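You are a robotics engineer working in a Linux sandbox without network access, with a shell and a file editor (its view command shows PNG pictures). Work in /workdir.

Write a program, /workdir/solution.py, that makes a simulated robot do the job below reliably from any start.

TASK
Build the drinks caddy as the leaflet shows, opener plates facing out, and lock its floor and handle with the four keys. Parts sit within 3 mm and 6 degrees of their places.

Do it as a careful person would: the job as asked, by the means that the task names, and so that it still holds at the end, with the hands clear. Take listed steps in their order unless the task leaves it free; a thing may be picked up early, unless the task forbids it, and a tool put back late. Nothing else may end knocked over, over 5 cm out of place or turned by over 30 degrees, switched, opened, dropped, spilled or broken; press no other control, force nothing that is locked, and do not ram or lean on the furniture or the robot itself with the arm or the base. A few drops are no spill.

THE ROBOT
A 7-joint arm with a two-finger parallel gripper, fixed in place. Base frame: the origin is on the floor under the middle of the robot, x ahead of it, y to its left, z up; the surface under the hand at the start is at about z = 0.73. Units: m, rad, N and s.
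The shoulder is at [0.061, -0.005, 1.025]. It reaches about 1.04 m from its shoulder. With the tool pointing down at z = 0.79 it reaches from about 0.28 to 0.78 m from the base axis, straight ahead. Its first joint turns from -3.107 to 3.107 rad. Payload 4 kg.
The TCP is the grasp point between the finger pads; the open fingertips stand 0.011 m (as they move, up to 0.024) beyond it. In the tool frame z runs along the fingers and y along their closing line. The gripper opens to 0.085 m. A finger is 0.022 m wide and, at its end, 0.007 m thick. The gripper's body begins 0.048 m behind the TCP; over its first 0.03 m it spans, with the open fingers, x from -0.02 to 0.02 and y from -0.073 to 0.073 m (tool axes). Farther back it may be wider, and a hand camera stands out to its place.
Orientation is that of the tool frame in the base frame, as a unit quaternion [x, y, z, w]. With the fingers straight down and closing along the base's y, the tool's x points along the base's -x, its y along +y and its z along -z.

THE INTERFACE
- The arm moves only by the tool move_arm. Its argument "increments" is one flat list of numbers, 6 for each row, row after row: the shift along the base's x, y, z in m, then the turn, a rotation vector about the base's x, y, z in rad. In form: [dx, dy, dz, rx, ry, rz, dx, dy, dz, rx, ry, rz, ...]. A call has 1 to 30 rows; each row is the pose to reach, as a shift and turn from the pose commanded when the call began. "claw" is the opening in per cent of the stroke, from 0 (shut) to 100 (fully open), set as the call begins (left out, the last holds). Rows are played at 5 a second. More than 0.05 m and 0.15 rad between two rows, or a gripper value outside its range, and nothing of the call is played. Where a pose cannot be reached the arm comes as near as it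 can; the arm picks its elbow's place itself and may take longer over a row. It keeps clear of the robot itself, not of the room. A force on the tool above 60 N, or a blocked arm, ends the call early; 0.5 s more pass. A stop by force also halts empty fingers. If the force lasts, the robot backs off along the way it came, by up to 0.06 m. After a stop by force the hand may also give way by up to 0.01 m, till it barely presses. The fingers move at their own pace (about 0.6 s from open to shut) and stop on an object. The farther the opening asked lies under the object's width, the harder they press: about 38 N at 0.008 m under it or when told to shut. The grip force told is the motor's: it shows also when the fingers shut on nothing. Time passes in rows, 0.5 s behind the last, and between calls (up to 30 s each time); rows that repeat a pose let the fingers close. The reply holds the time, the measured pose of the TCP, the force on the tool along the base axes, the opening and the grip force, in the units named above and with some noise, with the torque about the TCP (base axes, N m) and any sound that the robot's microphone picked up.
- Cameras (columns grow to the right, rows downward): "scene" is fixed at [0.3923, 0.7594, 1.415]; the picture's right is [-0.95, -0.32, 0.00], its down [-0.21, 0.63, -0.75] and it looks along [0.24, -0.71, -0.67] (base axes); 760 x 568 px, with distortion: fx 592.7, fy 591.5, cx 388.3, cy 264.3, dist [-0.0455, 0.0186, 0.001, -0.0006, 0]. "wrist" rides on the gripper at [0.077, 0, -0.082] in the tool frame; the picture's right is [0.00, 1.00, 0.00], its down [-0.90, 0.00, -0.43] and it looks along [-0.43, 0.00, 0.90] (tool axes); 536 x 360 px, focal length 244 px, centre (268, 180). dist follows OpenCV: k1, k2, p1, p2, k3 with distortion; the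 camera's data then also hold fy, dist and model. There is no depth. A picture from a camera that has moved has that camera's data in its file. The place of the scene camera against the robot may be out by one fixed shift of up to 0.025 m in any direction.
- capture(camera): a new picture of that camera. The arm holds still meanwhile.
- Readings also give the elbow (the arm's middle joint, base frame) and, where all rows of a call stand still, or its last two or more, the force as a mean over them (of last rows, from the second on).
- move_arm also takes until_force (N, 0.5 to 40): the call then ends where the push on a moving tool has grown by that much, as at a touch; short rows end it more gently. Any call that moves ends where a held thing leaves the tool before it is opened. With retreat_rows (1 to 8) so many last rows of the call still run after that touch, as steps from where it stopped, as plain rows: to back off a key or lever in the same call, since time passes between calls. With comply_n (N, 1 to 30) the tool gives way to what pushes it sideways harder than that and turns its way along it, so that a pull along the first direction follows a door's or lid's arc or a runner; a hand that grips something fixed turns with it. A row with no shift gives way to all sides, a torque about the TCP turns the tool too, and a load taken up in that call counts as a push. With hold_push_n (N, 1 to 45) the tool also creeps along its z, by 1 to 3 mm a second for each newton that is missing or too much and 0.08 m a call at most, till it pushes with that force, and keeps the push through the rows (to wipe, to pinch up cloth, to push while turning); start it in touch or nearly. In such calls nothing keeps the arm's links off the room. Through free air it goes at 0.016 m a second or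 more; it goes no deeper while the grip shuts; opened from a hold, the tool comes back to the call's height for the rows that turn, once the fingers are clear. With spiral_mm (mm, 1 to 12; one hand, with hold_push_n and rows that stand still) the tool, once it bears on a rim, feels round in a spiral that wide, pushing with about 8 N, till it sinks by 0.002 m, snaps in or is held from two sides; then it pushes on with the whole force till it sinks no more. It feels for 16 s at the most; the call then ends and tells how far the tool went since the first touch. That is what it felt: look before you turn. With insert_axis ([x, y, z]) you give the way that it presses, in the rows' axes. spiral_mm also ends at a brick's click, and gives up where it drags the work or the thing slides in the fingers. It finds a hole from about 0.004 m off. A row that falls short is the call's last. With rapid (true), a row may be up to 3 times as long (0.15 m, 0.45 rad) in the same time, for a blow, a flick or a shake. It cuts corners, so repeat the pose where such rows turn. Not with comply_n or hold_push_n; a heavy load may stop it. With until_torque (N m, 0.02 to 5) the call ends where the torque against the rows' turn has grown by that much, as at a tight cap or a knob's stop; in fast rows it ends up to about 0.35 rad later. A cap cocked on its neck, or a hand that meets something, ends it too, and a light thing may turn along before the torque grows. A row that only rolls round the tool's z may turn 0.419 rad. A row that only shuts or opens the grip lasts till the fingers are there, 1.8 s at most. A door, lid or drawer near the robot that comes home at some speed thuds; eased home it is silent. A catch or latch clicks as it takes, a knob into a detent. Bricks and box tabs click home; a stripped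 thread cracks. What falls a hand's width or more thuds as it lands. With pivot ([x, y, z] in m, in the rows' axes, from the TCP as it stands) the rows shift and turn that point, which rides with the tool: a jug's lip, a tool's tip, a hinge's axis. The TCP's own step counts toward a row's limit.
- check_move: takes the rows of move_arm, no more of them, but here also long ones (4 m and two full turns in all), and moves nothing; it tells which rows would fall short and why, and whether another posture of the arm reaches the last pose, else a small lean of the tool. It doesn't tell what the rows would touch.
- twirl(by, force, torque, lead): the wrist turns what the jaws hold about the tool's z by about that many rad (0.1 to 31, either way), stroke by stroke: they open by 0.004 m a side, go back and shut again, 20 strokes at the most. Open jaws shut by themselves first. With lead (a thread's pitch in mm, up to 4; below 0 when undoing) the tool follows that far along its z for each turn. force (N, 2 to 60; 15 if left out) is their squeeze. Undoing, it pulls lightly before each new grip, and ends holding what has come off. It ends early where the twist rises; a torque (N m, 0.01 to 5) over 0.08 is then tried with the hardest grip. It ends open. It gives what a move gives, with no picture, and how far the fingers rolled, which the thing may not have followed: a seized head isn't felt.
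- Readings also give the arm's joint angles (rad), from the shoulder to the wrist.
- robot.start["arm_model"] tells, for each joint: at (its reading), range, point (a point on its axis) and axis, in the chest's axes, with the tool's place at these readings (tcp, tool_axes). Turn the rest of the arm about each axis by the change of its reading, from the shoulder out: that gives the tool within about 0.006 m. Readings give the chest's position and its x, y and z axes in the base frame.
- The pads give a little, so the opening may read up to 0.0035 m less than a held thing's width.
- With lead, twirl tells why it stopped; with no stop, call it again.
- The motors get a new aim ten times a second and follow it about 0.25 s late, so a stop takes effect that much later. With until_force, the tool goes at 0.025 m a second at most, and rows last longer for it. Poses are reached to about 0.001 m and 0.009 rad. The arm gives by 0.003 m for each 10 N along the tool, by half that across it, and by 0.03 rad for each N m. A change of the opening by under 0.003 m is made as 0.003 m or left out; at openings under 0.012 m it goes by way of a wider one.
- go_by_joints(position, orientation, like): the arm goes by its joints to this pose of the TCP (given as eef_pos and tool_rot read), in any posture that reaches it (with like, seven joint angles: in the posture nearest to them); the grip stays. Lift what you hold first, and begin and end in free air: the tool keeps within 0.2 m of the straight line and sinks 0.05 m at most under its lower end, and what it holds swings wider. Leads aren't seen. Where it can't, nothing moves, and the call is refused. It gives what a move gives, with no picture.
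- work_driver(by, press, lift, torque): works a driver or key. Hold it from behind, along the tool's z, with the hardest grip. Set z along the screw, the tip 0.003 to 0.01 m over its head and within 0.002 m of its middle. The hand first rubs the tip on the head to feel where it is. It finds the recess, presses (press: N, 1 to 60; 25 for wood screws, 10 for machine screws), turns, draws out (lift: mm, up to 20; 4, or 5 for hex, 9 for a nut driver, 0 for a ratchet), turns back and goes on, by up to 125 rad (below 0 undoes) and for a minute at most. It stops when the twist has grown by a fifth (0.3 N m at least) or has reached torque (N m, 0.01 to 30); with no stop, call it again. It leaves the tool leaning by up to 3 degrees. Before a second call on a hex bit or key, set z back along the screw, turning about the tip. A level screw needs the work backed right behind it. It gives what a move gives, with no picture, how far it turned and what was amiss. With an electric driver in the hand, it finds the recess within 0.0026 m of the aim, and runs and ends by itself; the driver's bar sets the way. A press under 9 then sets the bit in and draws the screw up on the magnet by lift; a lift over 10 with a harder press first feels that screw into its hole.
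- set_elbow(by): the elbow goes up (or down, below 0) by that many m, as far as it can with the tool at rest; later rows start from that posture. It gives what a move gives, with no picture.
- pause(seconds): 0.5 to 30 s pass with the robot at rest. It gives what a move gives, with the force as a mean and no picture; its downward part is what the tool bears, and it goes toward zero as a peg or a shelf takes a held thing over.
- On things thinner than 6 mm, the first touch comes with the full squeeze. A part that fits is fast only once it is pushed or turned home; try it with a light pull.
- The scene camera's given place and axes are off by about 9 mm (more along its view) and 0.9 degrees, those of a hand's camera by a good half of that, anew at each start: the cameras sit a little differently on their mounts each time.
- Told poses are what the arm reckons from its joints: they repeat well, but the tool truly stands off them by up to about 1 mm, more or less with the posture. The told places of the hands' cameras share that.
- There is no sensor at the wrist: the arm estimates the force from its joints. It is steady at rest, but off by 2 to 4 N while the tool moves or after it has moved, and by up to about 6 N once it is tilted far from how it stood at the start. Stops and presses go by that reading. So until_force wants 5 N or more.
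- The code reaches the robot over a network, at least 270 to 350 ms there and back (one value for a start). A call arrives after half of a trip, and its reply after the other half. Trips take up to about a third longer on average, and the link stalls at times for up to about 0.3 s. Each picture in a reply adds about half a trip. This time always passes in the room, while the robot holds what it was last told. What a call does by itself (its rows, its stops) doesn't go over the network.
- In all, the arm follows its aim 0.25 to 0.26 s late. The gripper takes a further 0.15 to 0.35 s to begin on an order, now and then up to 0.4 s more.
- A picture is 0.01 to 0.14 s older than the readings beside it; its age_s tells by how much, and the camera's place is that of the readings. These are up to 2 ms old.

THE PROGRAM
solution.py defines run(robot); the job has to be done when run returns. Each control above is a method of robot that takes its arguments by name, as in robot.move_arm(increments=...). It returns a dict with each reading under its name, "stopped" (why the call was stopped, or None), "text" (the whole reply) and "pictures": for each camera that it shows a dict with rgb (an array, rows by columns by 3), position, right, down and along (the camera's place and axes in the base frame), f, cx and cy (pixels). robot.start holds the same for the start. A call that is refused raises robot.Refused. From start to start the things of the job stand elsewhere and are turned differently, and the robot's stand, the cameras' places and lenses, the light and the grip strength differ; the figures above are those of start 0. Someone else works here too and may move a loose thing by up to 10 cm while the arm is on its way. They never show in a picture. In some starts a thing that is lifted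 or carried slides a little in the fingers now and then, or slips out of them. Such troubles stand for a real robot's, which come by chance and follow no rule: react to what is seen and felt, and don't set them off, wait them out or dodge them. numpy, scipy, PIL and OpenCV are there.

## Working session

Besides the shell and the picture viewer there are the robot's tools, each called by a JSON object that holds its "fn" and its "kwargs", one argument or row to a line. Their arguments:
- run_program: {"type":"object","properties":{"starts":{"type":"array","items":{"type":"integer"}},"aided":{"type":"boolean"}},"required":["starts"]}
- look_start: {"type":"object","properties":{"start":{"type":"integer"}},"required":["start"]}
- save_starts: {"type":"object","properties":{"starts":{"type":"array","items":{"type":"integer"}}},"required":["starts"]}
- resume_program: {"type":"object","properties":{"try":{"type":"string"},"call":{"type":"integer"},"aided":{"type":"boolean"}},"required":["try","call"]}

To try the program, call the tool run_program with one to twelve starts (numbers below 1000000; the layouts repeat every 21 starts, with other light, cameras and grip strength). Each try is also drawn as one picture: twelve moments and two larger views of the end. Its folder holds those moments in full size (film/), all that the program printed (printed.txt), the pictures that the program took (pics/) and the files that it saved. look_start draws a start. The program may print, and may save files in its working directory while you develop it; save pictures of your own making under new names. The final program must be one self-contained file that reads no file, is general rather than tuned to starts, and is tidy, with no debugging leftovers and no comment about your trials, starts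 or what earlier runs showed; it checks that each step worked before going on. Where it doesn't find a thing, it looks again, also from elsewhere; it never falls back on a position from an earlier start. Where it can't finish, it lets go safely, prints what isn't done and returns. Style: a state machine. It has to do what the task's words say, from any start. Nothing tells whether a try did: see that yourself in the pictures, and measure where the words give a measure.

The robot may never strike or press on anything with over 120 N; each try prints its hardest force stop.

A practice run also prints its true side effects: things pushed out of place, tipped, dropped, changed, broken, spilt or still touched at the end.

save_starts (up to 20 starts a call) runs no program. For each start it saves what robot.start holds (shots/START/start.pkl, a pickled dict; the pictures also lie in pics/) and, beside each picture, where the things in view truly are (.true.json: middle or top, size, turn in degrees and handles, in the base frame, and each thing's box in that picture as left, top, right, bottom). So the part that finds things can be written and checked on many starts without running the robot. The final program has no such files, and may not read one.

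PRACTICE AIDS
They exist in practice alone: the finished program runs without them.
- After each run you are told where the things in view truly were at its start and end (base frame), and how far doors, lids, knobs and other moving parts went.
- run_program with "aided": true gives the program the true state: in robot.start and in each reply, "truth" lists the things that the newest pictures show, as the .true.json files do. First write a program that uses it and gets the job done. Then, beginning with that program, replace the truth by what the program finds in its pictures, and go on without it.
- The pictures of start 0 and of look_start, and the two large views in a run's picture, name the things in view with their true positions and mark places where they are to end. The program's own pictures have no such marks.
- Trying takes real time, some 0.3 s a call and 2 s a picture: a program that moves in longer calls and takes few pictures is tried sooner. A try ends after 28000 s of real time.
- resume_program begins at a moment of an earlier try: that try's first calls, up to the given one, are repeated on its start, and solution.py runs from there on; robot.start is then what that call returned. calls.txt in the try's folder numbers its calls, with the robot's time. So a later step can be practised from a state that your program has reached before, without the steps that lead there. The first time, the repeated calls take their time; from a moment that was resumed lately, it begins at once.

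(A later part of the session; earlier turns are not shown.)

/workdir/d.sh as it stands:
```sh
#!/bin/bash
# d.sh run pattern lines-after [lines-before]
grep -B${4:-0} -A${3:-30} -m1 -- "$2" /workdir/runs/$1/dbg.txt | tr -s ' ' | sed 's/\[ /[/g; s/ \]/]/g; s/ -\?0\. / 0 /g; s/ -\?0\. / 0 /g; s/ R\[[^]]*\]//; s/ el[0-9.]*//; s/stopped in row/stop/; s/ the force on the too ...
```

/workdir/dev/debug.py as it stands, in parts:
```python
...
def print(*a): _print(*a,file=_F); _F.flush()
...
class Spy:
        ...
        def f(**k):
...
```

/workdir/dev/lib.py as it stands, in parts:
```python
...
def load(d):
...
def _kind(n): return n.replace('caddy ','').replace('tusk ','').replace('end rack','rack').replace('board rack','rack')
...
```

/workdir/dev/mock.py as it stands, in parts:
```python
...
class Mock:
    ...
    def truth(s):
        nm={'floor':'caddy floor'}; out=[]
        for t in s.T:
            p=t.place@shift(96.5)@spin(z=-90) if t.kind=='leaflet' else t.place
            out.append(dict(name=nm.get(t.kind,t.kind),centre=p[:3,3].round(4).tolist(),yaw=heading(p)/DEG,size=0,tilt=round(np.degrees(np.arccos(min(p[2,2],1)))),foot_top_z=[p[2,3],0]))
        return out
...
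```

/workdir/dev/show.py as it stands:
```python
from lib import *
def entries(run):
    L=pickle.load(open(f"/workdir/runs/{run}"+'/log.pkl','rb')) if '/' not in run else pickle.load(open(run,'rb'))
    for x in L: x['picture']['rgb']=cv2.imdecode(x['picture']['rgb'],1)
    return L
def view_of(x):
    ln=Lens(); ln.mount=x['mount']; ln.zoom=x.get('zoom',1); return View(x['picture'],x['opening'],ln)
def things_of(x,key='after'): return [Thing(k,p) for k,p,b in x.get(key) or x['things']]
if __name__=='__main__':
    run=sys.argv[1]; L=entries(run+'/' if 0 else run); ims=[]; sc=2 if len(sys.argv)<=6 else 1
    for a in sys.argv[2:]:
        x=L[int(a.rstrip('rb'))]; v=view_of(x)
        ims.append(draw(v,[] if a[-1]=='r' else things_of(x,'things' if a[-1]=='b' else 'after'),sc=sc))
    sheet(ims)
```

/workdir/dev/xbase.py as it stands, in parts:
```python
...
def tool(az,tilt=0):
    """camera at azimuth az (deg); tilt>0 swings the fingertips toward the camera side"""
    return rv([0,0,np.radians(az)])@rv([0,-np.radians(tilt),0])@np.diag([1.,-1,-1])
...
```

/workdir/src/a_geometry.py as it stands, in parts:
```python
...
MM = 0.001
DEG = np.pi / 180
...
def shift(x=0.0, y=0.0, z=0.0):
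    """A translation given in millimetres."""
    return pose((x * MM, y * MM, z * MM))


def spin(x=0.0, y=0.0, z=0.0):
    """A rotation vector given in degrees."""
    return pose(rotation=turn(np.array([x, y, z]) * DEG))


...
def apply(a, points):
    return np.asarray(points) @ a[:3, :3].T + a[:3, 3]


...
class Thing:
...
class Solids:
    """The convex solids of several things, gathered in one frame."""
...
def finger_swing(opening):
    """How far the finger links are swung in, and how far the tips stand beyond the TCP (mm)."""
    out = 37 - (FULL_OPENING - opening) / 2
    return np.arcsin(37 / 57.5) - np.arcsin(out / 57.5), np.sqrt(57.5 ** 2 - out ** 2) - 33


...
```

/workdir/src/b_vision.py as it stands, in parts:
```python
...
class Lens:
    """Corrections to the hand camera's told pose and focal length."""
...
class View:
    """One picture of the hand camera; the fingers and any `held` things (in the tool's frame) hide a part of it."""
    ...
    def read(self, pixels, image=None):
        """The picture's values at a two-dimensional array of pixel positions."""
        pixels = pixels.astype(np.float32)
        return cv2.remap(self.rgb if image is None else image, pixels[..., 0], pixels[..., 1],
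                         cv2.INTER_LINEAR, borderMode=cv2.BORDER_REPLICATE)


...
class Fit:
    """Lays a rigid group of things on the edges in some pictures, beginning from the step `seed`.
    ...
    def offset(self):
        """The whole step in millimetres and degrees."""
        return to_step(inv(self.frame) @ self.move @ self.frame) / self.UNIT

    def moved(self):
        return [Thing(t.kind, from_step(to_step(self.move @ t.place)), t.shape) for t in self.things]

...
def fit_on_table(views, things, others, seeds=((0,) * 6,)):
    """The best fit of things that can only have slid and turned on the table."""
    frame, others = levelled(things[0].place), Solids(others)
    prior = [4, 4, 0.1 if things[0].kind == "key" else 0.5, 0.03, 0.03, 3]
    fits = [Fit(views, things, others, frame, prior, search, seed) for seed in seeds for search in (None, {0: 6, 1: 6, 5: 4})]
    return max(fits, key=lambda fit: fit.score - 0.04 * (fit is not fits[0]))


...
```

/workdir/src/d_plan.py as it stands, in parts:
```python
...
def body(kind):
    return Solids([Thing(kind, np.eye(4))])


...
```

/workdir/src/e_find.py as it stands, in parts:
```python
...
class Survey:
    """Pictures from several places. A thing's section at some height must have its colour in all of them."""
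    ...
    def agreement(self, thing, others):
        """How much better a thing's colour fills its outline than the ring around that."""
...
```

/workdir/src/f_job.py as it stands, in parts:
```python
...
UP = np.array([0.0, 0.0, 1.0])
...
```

```bash
cd /workdir; ./d.sh 023_start130 "!! trouble in leave" 2 22 | cut -c1-150; echo; ./d.sh 023_start130 "!! trouble in approach" 2 6 | cut -c1-150; echo; ./d.sh 023_start129 "!! trouble in approach" 2 6 | cut -c1-150; echo;  grep -n -E "try|stock|trouble|lies|list_things" runs/023_start133/dbg.txt | sed -n '/trouble in carry/,$p' | cut -c1-130 | uniq -f3 | head -70
```

```text
take
[32] 80s m8 [0. 0 -40. 0 0 0.] u12 -> [0.4729, 0.0696, 0.7782] F[-1.1, 0.1, 1.3] w25.1 
[33] 82s m1 [0. 0 0 0 0 0.] c0 -> [0.4728, 0.0698, 0.7787] F[-0.9, 0.5, 1.9] w11.0 
lift
[34] 84s m3 [0. 0 35. 0 0 -0.] -> [0.4722, 0.07, 0.8138] F[-0.5, 2.5, 1.0] w11.0 
carry
[35] picture 10
slid? 0.6 0.7 [0.8 0.0 -0.1 0 -5.3 0.]
refit_hold key x1 score 0.7 n39 off [0.8 0.0 -0.1 0 -5.3 0.]
[36] 86s m6 [-7.9 -24.4 -3.6 5.2 -1.7 -40.4] -> [0.4652, 0.0458, 0.8102] F[-0.2, -0.6, 0.5] w11.0 
park
[37] picture 11
slid? 0.6 0.7 [2.5 0.1 -3.2 0.0 -6.3 0.0]
refit_hold key x1 score 0.7 n39 off [2.5 0.1 -3.2 0.0 -6.3 0.0]
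[38] 88s m1 [-2.6 -2.9 -3.8 4.8 -4.0 -0.0] -> [0.4626, 0.0432, 0.8063] F[0.0, 2.0, 1.2] w11.0 
[39] 90s m1 [-0.0 -0.1 -0.0 0 0 -0.] -> [0.4627, 0.0432, 0.8061] F[0.1, 2.2, 1.2] w11.0 
[40] 92s m30 [0. 0 -41.8 0 0 0.] u7 -> [0.4629, 0.0427, 0.7781] F[-0.7, 1.2, 3.4] w11.0 stop 9: force
[41] 94s m1 [0. 0 0 0 0 0.] c23 -> [0.4626, 0.0426, 0.778] F[-0.9, 1.2, 2.1] w20.1 
leave
[42] 96s m4 [0. 0 40. 0 0 -0.] -> [0.4629, 0.0423, 0.8188] F[-0.4, 1.0, 2.8] w20.1 
?? tusk key lies at [0.453, 0.031, 0.744] yaw -40.0 tilt 90
[43] picture 12
!! trouble in leave : the key is not where it was
recover
search

[307] 624s m1 [0.6 -0.0 40.1 -0.1 -0.0 -0.0] -> [0.5663, 0.256, 0.9361] F[-0.8, -0.3, 2.2] w14.8 
[308] 625s m1 [0. 0 0 0 0 0.] c45 -> [0.5664, 0.2561, 0.936] F[-0.5, -0.7, 2.4] w38.0 
[309] 628s m5 [132.0 -86.4 -0.0 34.9 2.5 10.0] -> [0.6975, 0.1704, 0.9359] F[1.0, 1.8, 2.5] w38.0 
[310] 630s m4 [0.1 -0.2 -139.5 -0.0 0.0 0.0] -> [0.6985, 0.1698, 0.7965] F[0.4, 0.1, 2.4] w38.0 
?? caddy handle is 72 mm off the model: [0.693, 0.284, 0.739] yaw -81.0 tilt 0
[311] picture 74
!! trouble in approach : the handle is not where it was
recover
search

== handle's spot on the table: handle at [0.694, 0.161, 0.7] merit 7.7 grip [0. 0 31.5] z [0. 0 -1.]
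[24] 68s m1 [0. 0 0 0 0 0.] c45 -> [0.5395, 0.1437, 0.858] F[0.8, 0.8, 0.5] w38.4 
[25] 71s m13 [153.7 17.0 0.5 -8. 7.6 92.7] -> [0.694, 0.1611, 0.8576] F[-1.2, -1.4, -0.6] w38.4 
[26] 72s m2 [-0.1 -0.0 -56.4 0 -0.0 -0.0] -> [0.6941, 0.161, 0.8015] F[0.8, -1.4, 1.0] w38.4 
?? caddy handle is 64 mm off the model: [0.688, 0.097, 0.739] yaw -89.0 tilt 0
[27] picture 9
!! trouble in approach : the handle is not where it was
recover
search

531:!! trouble in carry : the arm did not get to its pose (stopped in row 8: the held thing left the tool; the commanded pose is n
562:  list_things
563:      try handle 0.97 [0.7  0.06 0.73] [0. 0. 1.]
564:      try handle 0.8 [0.7  0.08 0.73] [0. 0. 1.]
565:      try handle 0.12 [ 0.61 -0.39  0.84] [-1.  0.  0.]
566:      try handle 0.16 [ 0.61 -0.33  0.84] [-1.  0.  0.]
567:      try handle 0.69 [0.69 0.06 0.74] [0. 1. 0.]
568:      try handle 0.63 [0.69 0.05 0.74] [0. 1. 0.]
578:      try handle 0.89 [0.7  0.06 0.73] [0. 0. 1.]
579:      try handle 0.67 [0.7  0.04 0.73] [0. 0. 1.]
580:      try handle 0.14 [ 0.61 -0.39  0.84] [-1.  0.  0.]
581:      try handle 0.15 [0.5  0.   0.84] [-1.  0.  0.]
582:      try handle 0.67 [0.69 0.06 0.74] [0. 1. 0.]
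583:      try handle 0.55 [0.69 0.04 0.74] [0. 1. 0.]
584:      try key 0.41 [ 0.72 -0.45  0.73] [0. 0. 1.]
585:      try key 0.28 [ 0.68 -0.44  0.74] [0. 1. 0.]
586:      try key 0.3 [ 0.75 -0.44  0.74] [0. 1. 0.]
587:      try key 0.35 [ 0.72 -0.44  0.77] [ 0.  0. -1.]
588:      try key 0.44 [ 0.71 -0.43  0.75] [0. 0. 1.]
589:      try key 0.39 [ 0.68 -0.43  0.77] [0. 1. 0.]
590:      try key 0.29 [ 0.74 -0.43  0.77] [0. 1. 0.]
591:      try key 0.34 [ 0.7  -0.42  0.8 ] [ 0.  0. -1.]
592:!! trouble in list_things : the key is not to be seen
627:  list_things
628:      try key 0.84 [ 0.4  -0.02  0.73] [0. 0. 1.]
629:      try key 0.44 [ 0.37 -0.04  0.74] [0. 1. 0.]
630:      try key 0.32 [0.42 0.   0.74] [0. 1. 0.]
631:      try key 0.54 [ 0.4  -0.02  0.77] [ 0.  0. -1.]
632:      try key 0.48 [ 0.39 -0.03  0.77] [ 0.  0. -1.]
642:      try key 0.87 [ 0.4  -0.02  0.73] [0. 0. 1.]
643:      try key 0.44 [ 0.37 -0.04  0.74] [0. 1. 0.]
644:      try key 0.41 [0.42 0.   0.74] [0. 1. 0.]
645:      try key 0.52 [ 0.4  -0.02  0.77] [ 0.  0. -1.]
646:    stock []
826:!! retry the key keeps sliding in the fingers
```

```bash
cd /workdir/dev; python - <<'E'
from show import *
import re
# all hold fits against the truth
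for d in sorted(glob.glob('/workdir/runs/02[23]*/log.pkl')):
    L=pickle.load(open(d,'rb')); txt=open(d.replace('log.pkl','dbg.txt')).read()
    for m in re.finditer(r'picture (\d+)\n(?:  truth.*\n)?    slid\? (\S+) (\S+) (.*)\n    refit_hold (\w+ ?\w*) x1 score \S+ n(\d+) off (.*)',txt):
        i=int(m[1]); x=L[i]; off=np.array(m[7].strip('[]').split(),float); sl=np.array(m[4].strip('[]').split(),float)
        k,p,_=x['after'][x['part']]
        tt=[t for t in x['truth'] if _kind(t['name'])==k and 'yaw' in t] if 0 else [t for t in x['truth'] if t['name'].replace('caddy ','').replace('tusk ','')==k and 'yaw' in t]
        if not tt: continue
        c=apply(p,(body(k).cloud.min(0)+body(k).cloud.max(0))/2)
        t=min(tt,key=lambda t:np.linalg.norm(np.array(t['centre'])-c)); e=(np.array(t['centre'])-c)/MM
        tilt=np.degrees(np.arccos(min(p[2,2],1)))
        if np.abs(off).max()>1.5 or abs(tilt-t['tilt'])>2.4 or np.linalg.norm(e)>3.5:
            print(d.split('/')[-2][-3:],i,x['state'][:5],k[:5],'w%.0f'%x['opening'],m[2],m[3],'n'+m[6],'took',off[[0,2,4]].round(1),'slid',sl[[0,2,4]].round(1),'tilt %.0f/%d'%(tilt,t['tilt']),'err',e.round(0))
E
```

```text
117 36 carry key w28 0.4 0.98 n68 took [-1.9 -0.6 -0.8] slid [-1.9 -0.6 -0.8] tilt 1/0 err [ 1.  2. -0.]
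117 92 carry key w28 0.35 0.98 n68 took [-2.6 -0.4  0.2] slid [-2.6 -0.4  0.2] tilt 0/0 err [ 1. -2.  0.]
118 10 carry key w11 0.7 0.95 n39 took [-0.9  1.6 -2.1] slid [-0.9  1.6 -2.1] tilt 2/0 err [-1.  1.  2.]
122 14 carry key w28 0.11 0.95 n32 took [-0.8  6.2 -6.4] slid [-0.8  6.2 -6.4] tilt 6/1 err [ 2. -4.  6.]
122 15 park key w28 0.95 0.95 n32 took [ 0. -0. -0.] slid [-0.2 -2.  -5.6] tilt 0/6 err [ 2. -3.  7.]
122 18 carry key w28 0.84 0.95 n30 took [-0.8  6.  -6.3] slid [-0.8  6.  -6.3] tilt 6/1 err [ 4. -2.  5.]
122 19 park key w28 0.95 0.95 n30 took [0.1 0.  0. ] slid [ 0.4  1.6 -4.7] tilt 0/6 err [ 4. -1.  6.]
122 50 align key w28 0.73 0.86 n50 took [-1.   0.5 -4.2] slid [-1.   0.5 -4.2] tilt 4/0 err [-0. -0. -1.]
122 51 align key w28 0.75 0.79 n67 took [0. 0. 0.] slid [-1.2  0.4  1.9] tilt 0/4 err [ 0. -1. -1.]
122 99 carry key w28 0.76 0.96 n59 took [-2.8  4.   1.7] slid [-2.8  4.   1.7] tilt 2/1 err [3. 0. 3.]
123 11 park key w28 0.78 0.93 n66 took [ 0.5  0.1 -3.2] slid [ 0.5  0.1 -3.2] tilt 3/0 err [-0.  1. -1.]
123 20 carry end w18 0.64 0.86 n193 took [-0.6  3.   0.2] slid [-0.6  3.   0.2] tilt 0/0 err [-0.  2. -1.]
123 42 carry side w8 0.64 0.97 n144 took [-0.3  4.3  5.4] slid [-0.3  4.3  5.4] tilt 5/4 err [ 1. -1. -1.]
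123 55 carry short w6 0.83 0.86 n62 took [0. 0. 0.] slid [-1.1  3.5 -3.7] tilt 0/3 err [-0.  2. -3.]
123 56 align short w6 0.95 0.95 n33 took [0. 0. 0.] slid [-2.   6.3 -4.5] tilt 0/3 err [-0.  3. -3.]
123 57 align short w6 0.91 0.9 n16 took [0. 0. 0.] slid [-2.2 -2.2  6. ] tilt 0/2 err [ 0.  3. -3.]
124 106 align key w28 0.87 0.85 n62 took [-0. -0.  0.] slid [-2.5  1.5  2.5] tilt 0/3 err [ 1. -2. -1.]
126 21 carry key w11 0.46 0.96 n25 took [-1.4  0.2 -4.6] slid [-1.4  0.2 -4.6] tilt 5/1 err [ 1.  1. -1.]
126 22 park key w11 0.89 0.96 n25 took [-0. -0.  0.] slid [-1.8  1.9  2.4] tilt 0/5 err [ 1.  2. -1.]
126 68 carry short w6 0.73 0.77 n60 took [-0.1 -0.   0. ] slid [-0.8  3.2  0.2] tilt 0/3 err [-1.  2. -3.]
126 69 align short w6 0.95 0.9 n30 took [0. 0. 0.] slid [-2.3  8.1 -4.9] tilt 0/3 err [-0.  2. -2.]
126 70 align short w6 0.91 0.91 n16 took [0. 0. 0.] slid [-2.5 -0.  -2.4] tilt 0/3 err [-0.  3. -2.]
126 77 resea short w6 0.78 0.98 n60 took [-0.   0.   5.6] slid [-0.   0.   5.6] tilt 6/6 err [-0. -0. -2.]
127 35 inser side w8 0.52 0.94 n150 took [-2.9  0.5 18.7] slid [-2.9  0.5 18.7] tilt 19/19 err [-0.  0. -0.]
129 20 park key w11 0.68 0.9 n30 took [-2.4  0.8  0.8] slid [-2.4  0.8  0.8] tilt 1/0 err [-1.  0.  1.]
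129 44 carry key w28 0.8 0.98 n69 took [-1.1  0.3 -2. ] slid [-1.1  0.3 -2. ] tilt 2/0 err [-1. -1. -0.]
129 49 carry side w8 0.73 0.93 n142 took [-1.8  0.1  0.2] slid [-1.8  0.1  0.2] tilt 0/0 err [-0.  0. -1.]
130 10 carry key w11 0.6 0.77 n39 took [ 0.9 -0.1 -5.3] slid [ 0.9 -0.1 -5.3] tilt 5/0 err [-1. -0. -1.]
130 11 park key w11 0.62 0.73 n39 took [ 2.6 -3.2 -6.4] slid [ 2.6 -3.2 -6.4] tilt 6/6 err [-1. -1. -4.]
130 36 carry end w18 0.65 0.85 n199 took [-1.7  0.3  0.7] slid [-1.7  0.3  0.7] tilt 1/1 err [-1.  2.  0.]
131 96 carry key w28 0.76 0.98 n65 took [-2.3  3.2 -0.3] slid [-2.3  3.2 -0.3] tilt 1/0 err [ 0. -1. -0.]
132 57 carry short w6 0.89 0.97 n85 took [-0.6  2.7 -6.3] slid [-0.6  2.7 -6.3] tilt 6/0 err [-0.  4.  0.]
132 58 align short w6 0.94 0.95 n87 took [-0.  0. -0.] slid [-0.2  3.8 -0.2] tilt 0/7 err [-1.  3.  1.]
132 59 align short w6 0.97 0.96 n87 took [0. 0. 0.] slid [ 0.2  3.8 -0.9] tilt 0/5 err [1. 3. 1.]
132 60 align short w6 0.97 0.97 n87 took [0. 0. 0.] slid [ 0.2  4.4 -1.1] tilt 0/5 err [1. 3. 1.]
132 61 align short w6 0.97 0.97 n87 took [0. 0. 0.] slid [ 0.3  4.1 -1.6] tilt 0/5 err [1. 3. 1.]
132 62 align short w6 0.95 0.97 n87 took [0. 0. 0.] slid [ 0.1  4.6 -0. ] tilt 0/4 err [1. 3. 1.]
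132 63 align short w6 0.97 0.96 n87 took [0. 0. 0.] slid [ 0.2  4.5 -1.4] tilt 0/4 err [1. 2. 2.]
132 70 resea short w6 0.97 0.97 n87 took [0. 0. 0.] slid [0.6 8.4 3.6] tilt 0/3 err [ 3. -0.  2.]
133 11 park key w28 0.28 0.96 n60 took [-0.4  5.4  0.8] slid [-0.4  5.4  0.8] tilt 1/0 err [-1.  2.  1.]
133 24 carry end w18 0.37 0.85 n191 took [-2.2  5.5  0.6] slid [-2.2  5.5  0.6] tilt 1/0 err [ 1.  2. -0.]
133 46 carry side w8 0.79 0.99 n138 took [-0.1  1.4  2.3] slid [-0.1  1.4  2.3] tilt 2/2 err [-0.  1. -1.]
133 52 carry cross w6 0.75 0.96 n124 took [-1.4  1.8  5. ] slid [-1.4  1.8  5. ] tilt 5/5 err [ 1.  0. -1.]
133 97 carry key w28 0.56 0.96 n70 took [-1.8  2.7  1.4] slid [-1.8  2.7  1.4] tilt 1/0 err [-1.  1. -0.]
133 98 align key w28 0.31 0.98 n66 took [0.4 1.8 0.6] slid [0.4 1.8 0.6] tilt 1/1 err [-0.  0.  0.]
134 14 carry key w28 0.85 0.98 n62 took [-0.5  1.1 -3. ] slid [-0.5  1.1 -3. ] tilt 3/0 err [0. 1. 1.]
134 15 park key w28 0.85 0.92 n62 took [ 0.  0. -0.] slid [-1.4  1.7  1.9] tilt 0/3 err [-0.  2.  1.]
134 18 carry key w11 0.72 0.89 n28 took [-2.4  2.4  0.1] slid [-2.4  2.4  0.1] tilt 0/1 err [2. 2. 1.]
134 33 stand end w18 0.62 0.87 n206 took [-0.8  5.   0.4] slid [-0.8  5.   0.4] tilt 0/0 err [1. 1. 1.]
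134 38 carry key w28 0.58 0.98 n67 took [-1.1  1.5  1.5] slid [-1.1  1.5  1.5] tilt 5/5 err [ 0.  1. -0.]
134 48 carry side w8 0.79 0.97 n139 took [-0.4  2.8  2.9] slid [-0.4  2.8  2.9] tilt 3/3 err [-0.  1. -0.]
134 54 carry side w8 0.81 0.94 n132 took [ 0.  0. -0.] slid [-0.   2.4  2.8] tilt 0/3 err [ 0.  2. -4.]
134 55 align side w8 0.84 0.99 n139 took [0.2 2.4 3.6] slid [0.2 2.4 3.6] tilt 3/2 err [-0. -0. -0.]
134 60 carry cross w6 0.84 0.89 n133 took [0. 0. 0.] slid [-1.1 -2.4  1. ] tilt 0/4 err [ 0. -1. -5.]
134 61 align cross w6 0.8 0.94 n136 took [-0.6  2.1  3.9] slid [-0.6  2.1  3.9] tilt 4/4 err [ 1.  0. -1.]
134 94 carry key w28 0.36 0.89 n63 took [-1.   4.8  1.7] slid [-1.   4.8  1.7] tilt 2/1 err [-0. -0.  0.]
135 22 carry end w18 0.66 0.82 n207 took [-1.6  0.6  0.8] slid [-1.6  0.6  0.8] tilt 1/0 err [-0.  1.  0.]
135 33 carry key w28 0.5 0.98 n71 took [-1.2  4.6 -2.2] slid [-1.2  4.6 -2.2] tilt 2/0 err [-1. -0. -0.]
135 34 align key w28 0.93 0.92 n71 took [ 0.   0.1 -0. ] slid [-1.2  1.1 -1.6] tilt 0/3 err [-0. -0.  0.]
135 35 resea key w28 0.98 0.98 n71 took [-0. -0. -0.] slid [-1.2  0.7 -0.5] tilt 0/3 err [-0. -0. -0.]
135 54 carry cross w6 0.71 0.93 n159 took [-0.7  3.8  7.4] slid [-0.7  3.8  7.4] tilt 7/7 err [-0. -0. -1.]
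136 10 carry handl w27 0.41 0.61 n375 took [ 0.5  8.7 -0.7] slid [ 0.5  8.7 -0.7] tilt 0/6 err [-2. -1.  7.]
136 11 park handl w27 0.6 0.6 n374 took [ 0. -0.  0.] slid [ 0.  -0.6  0.3] tilt 0/6 err [-2. -1.  7.]
137 58 inser cross w6 0.82 0.89 n122 took [ 0.4 -0.8  5.7] slid [ 0.4 -0.8  5.7] tilt 6/0 err [-1.  1.  1.]
137 59 align cross w6 0.93 0.98 n121 took [ 0.1 -0.8 -5.9] slid [ 0.1 -0.8 -5.9] tilt 0/0 err [ 0.  1. -2.]
137 95 align key w28 0.79 0.84 n70 took [-0.1 -0.2  0. ] slid [-1.3 -0.   1.9] tilt 1/3 err [ 1.  2. -0.]
137 102 align key w28 0.42 0.89 n69 took [-0.8 -4.2  3.6] slid [-0.8 -4.2  3.6] tilt 4/3 err [-0.  1.  0.]
```

```bash
cd /workdir/dev; cat > h2.py <<'E'
from show import *
from multiprocessing import Pool
def one(d):
    cv2.setNumThreads(1)
    L=entries(d); out=[]
    for i,x in enumerate(L):
        if x['state'] not in('carry',) or x['hold'] is None or not x['truth']: continue
        v=view_of(x); T=things_of(x,'things'); part=T[x['part']]; part.place=v.tool@x['hold']; k=part.kind
        tt=[t for t in x['truth'] if t['name'].replace('caddy ','').replace('tusk ','')==k and 'yaw' in t]
        if not tt: continue
        cen=(body(k).cloud.min(0)+body(k).cloud.max(0))/2
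        t=min(tt,key=lambda t:np.linalg.norm(np.array(t['centre'])-apply(part.place,cen)))
        others=Solids([o for o in T if o is not part]); down=v.tool[:3,:3].T@-UP
        frame=v.tool@shift(z=finger_swing(x['opening'])[1]-10)@spin(y=np.arctan2(down[0],down[2])/DEG)
        F=lambda *a: Fit([v],[part],others,frame,*a)
        a=F([0.1,0.15,0.1,0.1,0.08,0.1]); far=a.score<0.7
        pen=lambda f: f.score-np.abs(f.offset)@(0.002,0,0.001,0,0.004,0)
        b=max((F([1,0.15,4,0.1,0.08,0.1],{0:2.5,2:5},(0,0,z,0,0,0)) for z in [0]+list(range(8,41,8))*far),key=pen)
        c=max((F([0.7,0.15,4,0.1,4,0.1],{0:2,2:5,4:6},(0,0,z,0,r,0)) for z,r in [(0,0)]+[(z,r) for z in range(-8,41,8) for r in (0,-10,10,-20,20,-30,30)]*far),key=pen)
        row=[]
        for f in(a,b,c):
            p=f.moved()[0].place; e=frame[:3,:3].T@(np.array(t['centre'])-apply(p,cen))/MM
            row.append((f.score,f.offset[[0,2,4]],e[[0,2]],np.degrees(np.arccos(min(p[2,2],1)))-t['tilt']))
        out.append((d.split('/')[-2][-3:],i,k,x['seat'],round(x['opening']),a.count,t['tilt'],row))
    return out
if __name__=='__main__':
    R=sum(Pool(2).map(one,sorted(glob.glob('/workdir/runs/02[23]*/log.pkl')),1),[]); pickle.dump(R,open('h2.pkl','wb')); print(len(R))
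    for r in sorted(R,key=lambda r:r[2]):
        row=r[-1]
        if max(row[1][0],row[2][0])>row[0][0]+0.05 and (np.abs(row[2][1]).max()>2 or np.abs(row[1][1]).max()>2) or abs(row[0][3])>2.5 or np.abs(row[0][2]).max()>3:
            print(r[0],r[1],r[2][:5],'P' if 'spot' in r[3] else ' ',f'w{r[4]} n{r[5]} t{r[6]}',' | '.join(f'{s:.2f} '+(f'{o[0]:.1f},{o[1]:.1f},{o[2]:.0f} ' if j else '')+f'e{e[0]:.0f},{e[1]:.0f},{abs(tl):.0f}' for j,(s,o,e,tl) in enumerate(row)).replace('-0,','0,').replace('0.','.'))
E
OMP_NUM_THREADS=1 python h2.py
```

```text
multiprocessing.pool.RemoteTraceback: 
"""
Traceback (most recent call last):
  File "/workdir/dev/h2.py", line 18, in one
    b=max((F([1,0.15,4,0.1,0.08,0.1],{0:2.5,2:5},(0,0,z,0,0,0)) for z in [0]+list(range(8,41,8))*far),key=pen)
                                                                             ~~~~~~~~~~~~~~~~~~~^~~~
TypeError: can't multiply sequence by non-int of type 'numpy.bool'
"""

The above exception was the direct cause of the following exception:

Traceback (most recent call last):
  File "/workdir/dev/h2.py", line 27, in <module>
    R=sum(Pool(2).map(one,sorted(glob.glob('/workdir/runs/02[23]*/log.pkl')),1),[]); pickle.dump(R,open('h2.pkl','wb')); print(len(R))
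          ~~~~~~~~~~~^^^^^^^^^^^^^^^^^^^^^^^^^^^^^^^^^^^^^^^^^^^^^^^^^^^^^^^^^^
TypeError: can't multiply sequence by non-int of type 'numpy.bool'
```

```bash
cd /workdir/dev; sed -i 's/far=a.score<0.7/far=bool(a.score<0.7)/' h2.py; OMP_NUM_THREADS=1 python h2.py
```

```text
227
133 52 cross   w6 n159 t5 .75 e1,5,5 | .90 -1.0,2.8,0 e2,2,5 | .96 -1.4,1.8,5 e1,1,0
134 60 cross   w6 n133 t4 .84 e1,5,4 | .91 -2.2,-1.3,0 e3,6,4 | .89 -1.1,-2.4,1 e1,7,3
135 54 cross   w6 n148 t7 .71 e1,8,7 | .85 2.9,5.7,0 e-2,2,7 | .93 -.7,3.8,7 e0,1,0
123 20 end   w18 n202 t0 .64 e0,4,0 | .85 -.5,2.9,0 e0,1,0 | .86 -.6,3.0,0 e0,1,0
133 24 end   w18 n200 t0 .37 e-1,6,0 | .75 -1.4,5.0,0 e1,1,0 | .85 -2.2,5.5,1 e1,0,1
135 22 end   w18 n185 t0 .66 e0,0,0 | .70 -.4,8.2,0 e0,-8,0 | .82 -1.6,.6,1 e0,0,1
136 10 handl P w27 n350 t6 .41 e-1,1,6 | .61 .3,7.8,-0 e-1,-6,6 | .61 .4,8.7,-1 e-1,-7,6
117 36 key   w28 n71 t0 .40 e0,0,0 | .98 -2.1,-.7,-0 e2,0,0 | .98 -1.9,-.6,-1 e2,0,1
117 92 key   w28 n67 t0 .35 e-1,-1,0 | .98 -1.0,-1.5,0 e0,1,0 | .98 -2.6,-.4,0 e2,0,0
118 10 key P w11 n41 t0 .70 e-1,0,0 | .86 2.6,-2.0,0 e-3,2,0 | .95 -.9,1.6,-2 e1,-2,2
121 35 key   w28 n65 t0 .79 e-1,0,0 | .85 .3,-.6,-0 e-1,1,0 | .83 -.5,-.1,-2 e0,1,2
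122 14 key P w28 n56 t1 .11 e2,1,1 | .85 .8,3.2,0 e2,-2,1 | .95 -.9,6.2,-6 e5,-6,5
122 18 key P w28 n47 t1 .84 e1,1,1 | .86 .4,1.1,0 e1,0,1 | .95 -.7,6.0,-6 e4,-5,5
122 48 key   w28 n69 t0 .84 e-1,0,0 | .94 -2.0,-.0,-0 e1,-1,0 | .94 -2.3,.1,-0 e1,-1,0
122 99 key P w28 n60 t1 .76 e0,1,1 | .98 -1.9,3.1,0 e2,-2,1 | .96 -2.7,4.1,2 e2,-3,1
123 10 key P w28 n68 t0 .79 e1,1,0 | .89 -1.0,2.0,0 e2,-1,0 | .91 -.0,.9,-2 e1,0,2
123 31 key   w28 n75 t0 .92 e0,1,0 | .98 -2.3,1.2,-0 e2,0,0 | .95 -1.5,.9,-1 e2,0,1
124 31 key P w11 n31 t0 .78 e-2,0,0 | .86 -.0,-2.1,-0 e-2,2,0 | .90 .6,-2.7,-2 e-2,3,1
124 97 key   w28 n62 t0 .90 e1,0,0 | .98 -3.0,1.4,0 e3,-2,0 | .98 -2.6,1.0,0 e3,-2,0
126 21 key P w11 n34 t1 .46 e-1,1,1 | .83 1.0,-1.8,-0 e-2,3,1 | .96 -1.4,.2,-5 e2,1,4
126 44 key   w28 n74 t0 .87 e-1,0,0 | .97 -2.4,.5,-0 e1,0,0 | .97 -1.1,.1,-0 e0,0,1
127 27 key   w28 n72 t0 .90 e-1,-1,0 | .96 -2.4,.8,-0 e2,-2,0 | .94 -1.3,.4,-0 e1,-1,1
127 84 key   w28 n69 t0 .91 e-1,1,0 | .98 -2.6,1.6,-0 e2,-1,0 | .98 -2.1,1.3,-0 e1,-1,1
128 14 key P w28 n59 t0 .79 e1,0,0 | .88 -.4,6.7,-0 e1,-6,0 | .85 .1,6.6,2 e0,-6,3
129 19 key P w11 n38 t0 .77 e-1,0,0 | .85 -2.9,1.1,0 e2,-1,0 | .91 -1.4,-.1,2 e0,0,2
129 44 key   w28 n69 t0 .80 e-1,0,0 | .96 -2.2,.5,-0 e1,0,0 | .98 -1.1,.3,-2 e1,0,2
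130 10 key P w11 n38 t0 .60 e0,0,0 | .62 .3,-.0,0 e-1,0,0 | .77 .9,-.1,-5 e0,1,5
130 42 key   w28 n69 t6 .81 e-2,1,1 | .95 -2.9,.3,-0 e1,0,1 | .90 -.2,-.6,0 e-2,1,0
130 101 key   w28 n64 t1 .89 e0,1,1 | .98 -2.8,2.2,0 e3,-1,1 | .98 -2.7,2.0,1 e3,-1,1
130 107 key   w28 n65 t0 .87 e0,-1,0 | .98 -2.2,1.2,-0 e2,-2,0 | .98 -2.0,1.1,-2 e2,-2,2
131 96 key   w28 n65 t0 .76 e-1,3,0 | .98 -2.7,3.4,-0 e2,0,0 | .98 -2.3,3.2,-0 e1,0,1
133 97 key   w28 n69 t0 .56 e0,3,0 | .98 -1.8,2.8,0 e2,1,0 | .96 -1.8,2.7,1 e1,0,1
134 14 key P w28 n63 t0 .85 e0,0,0 | .87 .1,.9,-0 e0,0,0 | .98 -.5,1.1,-3 e1,-1,3
134 18 key P w11 n35 t1 .72 e0,1,1 | .89 -2.6,2.5,-0 e3,-2,1 | .89 -2.4,2.4,0 e3,-1,1
134 22 key P w28 n65 t0 .88 e0,1,0 | .98 -2.3,2.6,0 e2,-2,0 | .82 -1.6,2.2,4 e1,-2,4
134 38 key   w28 n69 t5 .58 e0,2,0 | .98 -2.6,2.4,0 e3,-1,0 | .98 -1.1,1.5,1 e1,0,0
134 94 key   w28 n68 t1 .36 e0,5,1 | .91 -1.8,5.5,0 e1,-1,1 | .89 -1.0,4.8,2 e0,0,1
135 33 key   w28 n73 t0 .50 e-2,5,0 | .98 -2.4,4.9,-0 e1,0,0 | .98 -1.2,4.6,-2 e0,0,2
136 81 key   w28 n67 t0 .86 e0,0,0 | .98 -2.8,1.1,0 e3,-2,0 | .98 -1.4,.0,1 e1,-1,1
137 37 key   w28 n68 t0 .90 e-2,0,0 | .95 -2.2,.3,-0 e0,0,0 | .97 -1.3,.0,-1 e0,0,0
121 59 short   w6 n73 t0 .80 e2,1,0 | .86 -.1,3.5,-0 e2,-2,0 | .86 -.1,3.4,-0 e2,-2,0
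123 55 short   w6 n62 t3 .83 e2,3,3 | .83 -.0,.7,0 e2,2,3 | .86 -1.1,3.5,-4 e4,2,0
126 68 short   w6 n60 t3 .73 e2,3,3 | .75 -.4,.9,0 e3,2,3 | .77 -.8,3.1,0 e3,0,3
132 57 short   w6 n95 t0 .89 e0,0,0 | .92 -.2,5.5,0 e1,-5,0 | .97 -.6,2.7,-6 e4,0,6
123 42 side   w8 n138 t4 .64 e1,7,4 | .81 -.1,4.5,0 e1,2,4 | .97 -.3,4.3,5 e0,1,1
132 44 side   w8 n131 t0 .89 e1,-1,0 | .93 .6,-4.2,0 e0,3,0 | .95 .1,-1.5,0 e0,0,0
133 46 side   w8 n136 t2 .79 e1,3,2 | .92 -1.2,2.5,0 e3,0,2 | .99 -.1,1.4,2 e1,1,0
134 48 side   w8 n132 t3 .79 e1,4,3 | .93 -2.2,4.6,0 e4,-1,3 | .97 -.4,2.8,3 e1,0,0
134 54 side   w8 n132 t3 .81 e2,4,3 | .78 -.0,-3.5,0 e2,7,3 | .94 -.0,2.4,3 e1,1,0
```

```bash
cd /workdir/dev; cat > r1.py <<'E'
from show import *
from multiprocessing import Pool
def groups(L):
    i=9
    while i<len(L):
        if L[i]['state']=='search':
            j=i
            while j<len(L) and L[j]['state']=='search' : j+=1
            yield i,j; i=j
            while i<len(L) and L[i]['state'] in('search','list_things'): i+=1
        else: i+=1
def one(d):
    cv2.setNumThreads(1); L=entries(d); out=''
    for i,j in groups(L):
        j=min(j,i+6); x=L[i]; T=things_of(x,'things'); built=[t for t,q in zip(T,x['things']) if q[2]]
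        held=[T[x['part']]] if x['hold'] is not None else []
        V=[]
        for y in L[i:j]:
            ln=Lens(); ln.mount=y['mount']; ln.zoom=y['zoom']; V.append(View(y['picture'],y['opening'],ln,[Thing(t.kind,x['hold']) for t in held]))
        S=Survey(V); out+=f"{d.split('/')[-2][-3:]} {i}-{j}:"
        for t in T:
            if t in built+held: continue
            o=[q for q in T if q is not t and q not in held]
            f=fit_on_table(V,[t],o); out+=f" {t.kind[:5]} {f.score:.2f}/{f.count}/{S.agreement(f.moved()[0],o):.2f}"
        out+='\n'
    return out
if __name__=='__main__':
    print(''.join(Pool(2).map(one,sorted(glob.glob('/workdir/runs/023*/log.pkl')),1)).replace('0.','.'))
E
OMP_NUM_THREADS=1 python r1.py; python show.py 023_start135 58b 59b 60b 61b 62b 63b
```

```text
129 10-16: leafl .83/788/.75 end .93/638/.96 side .98/223/.97 cross .99/230/.78 rack .97/225/.93 end .92/483/.94 side .98/213/.95 short .98/192/.71 rack .99/196/.94 handl .42/997/.64 key b .99/589/.94 key .94/90/.75 key .95/77/.71 key .94/37/.74 key .90/56/.72
130 13-19: leafl .76/545/.78 end .89/575/.97 side .96/179/.97 cross .96/195/.79 rack .98/232/.91 end .90/802/.97 side .97/188/.95 short .94/204/.85 rack .97/271/.87 handl .98/860/.96 key b .98/527/.93 key .46/112/.38 key .91/74/.73 key .91/91/.70 key .88/80/.62
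130 75-81: leafl .78/540/.78 rack .95/451/.95 rack .95/573/.94 handl .12/703/-.10 key b .98/508/.95 key .89/75/.70 key .90/92/.68
132 64-70: leafl .82/538/.81 rack .94/374/.96 rack .96/540/.95 handl .96/850/.95 key b .98/429/.94 key .93/200/.73 key .96/116/.67
133 63-69: leafl .84/662/.74 rack .96/484/.95 rack .94/511/.94 key b .98/641/.93 key .93/121/.77 key .93/57/.75
135 58-64: leafl .87/753/.73 rack .95/542/.03 short .99/297/.02 rack .92/344/-.06 handl .97/921/.73 key b .99/579/.06 key .95/92/.20 key .93/49/.31
137 103-109: leafl .78/391/.74 rack .94/440/.94 rack .95/417/.93 key b 1.00/574/.95
```

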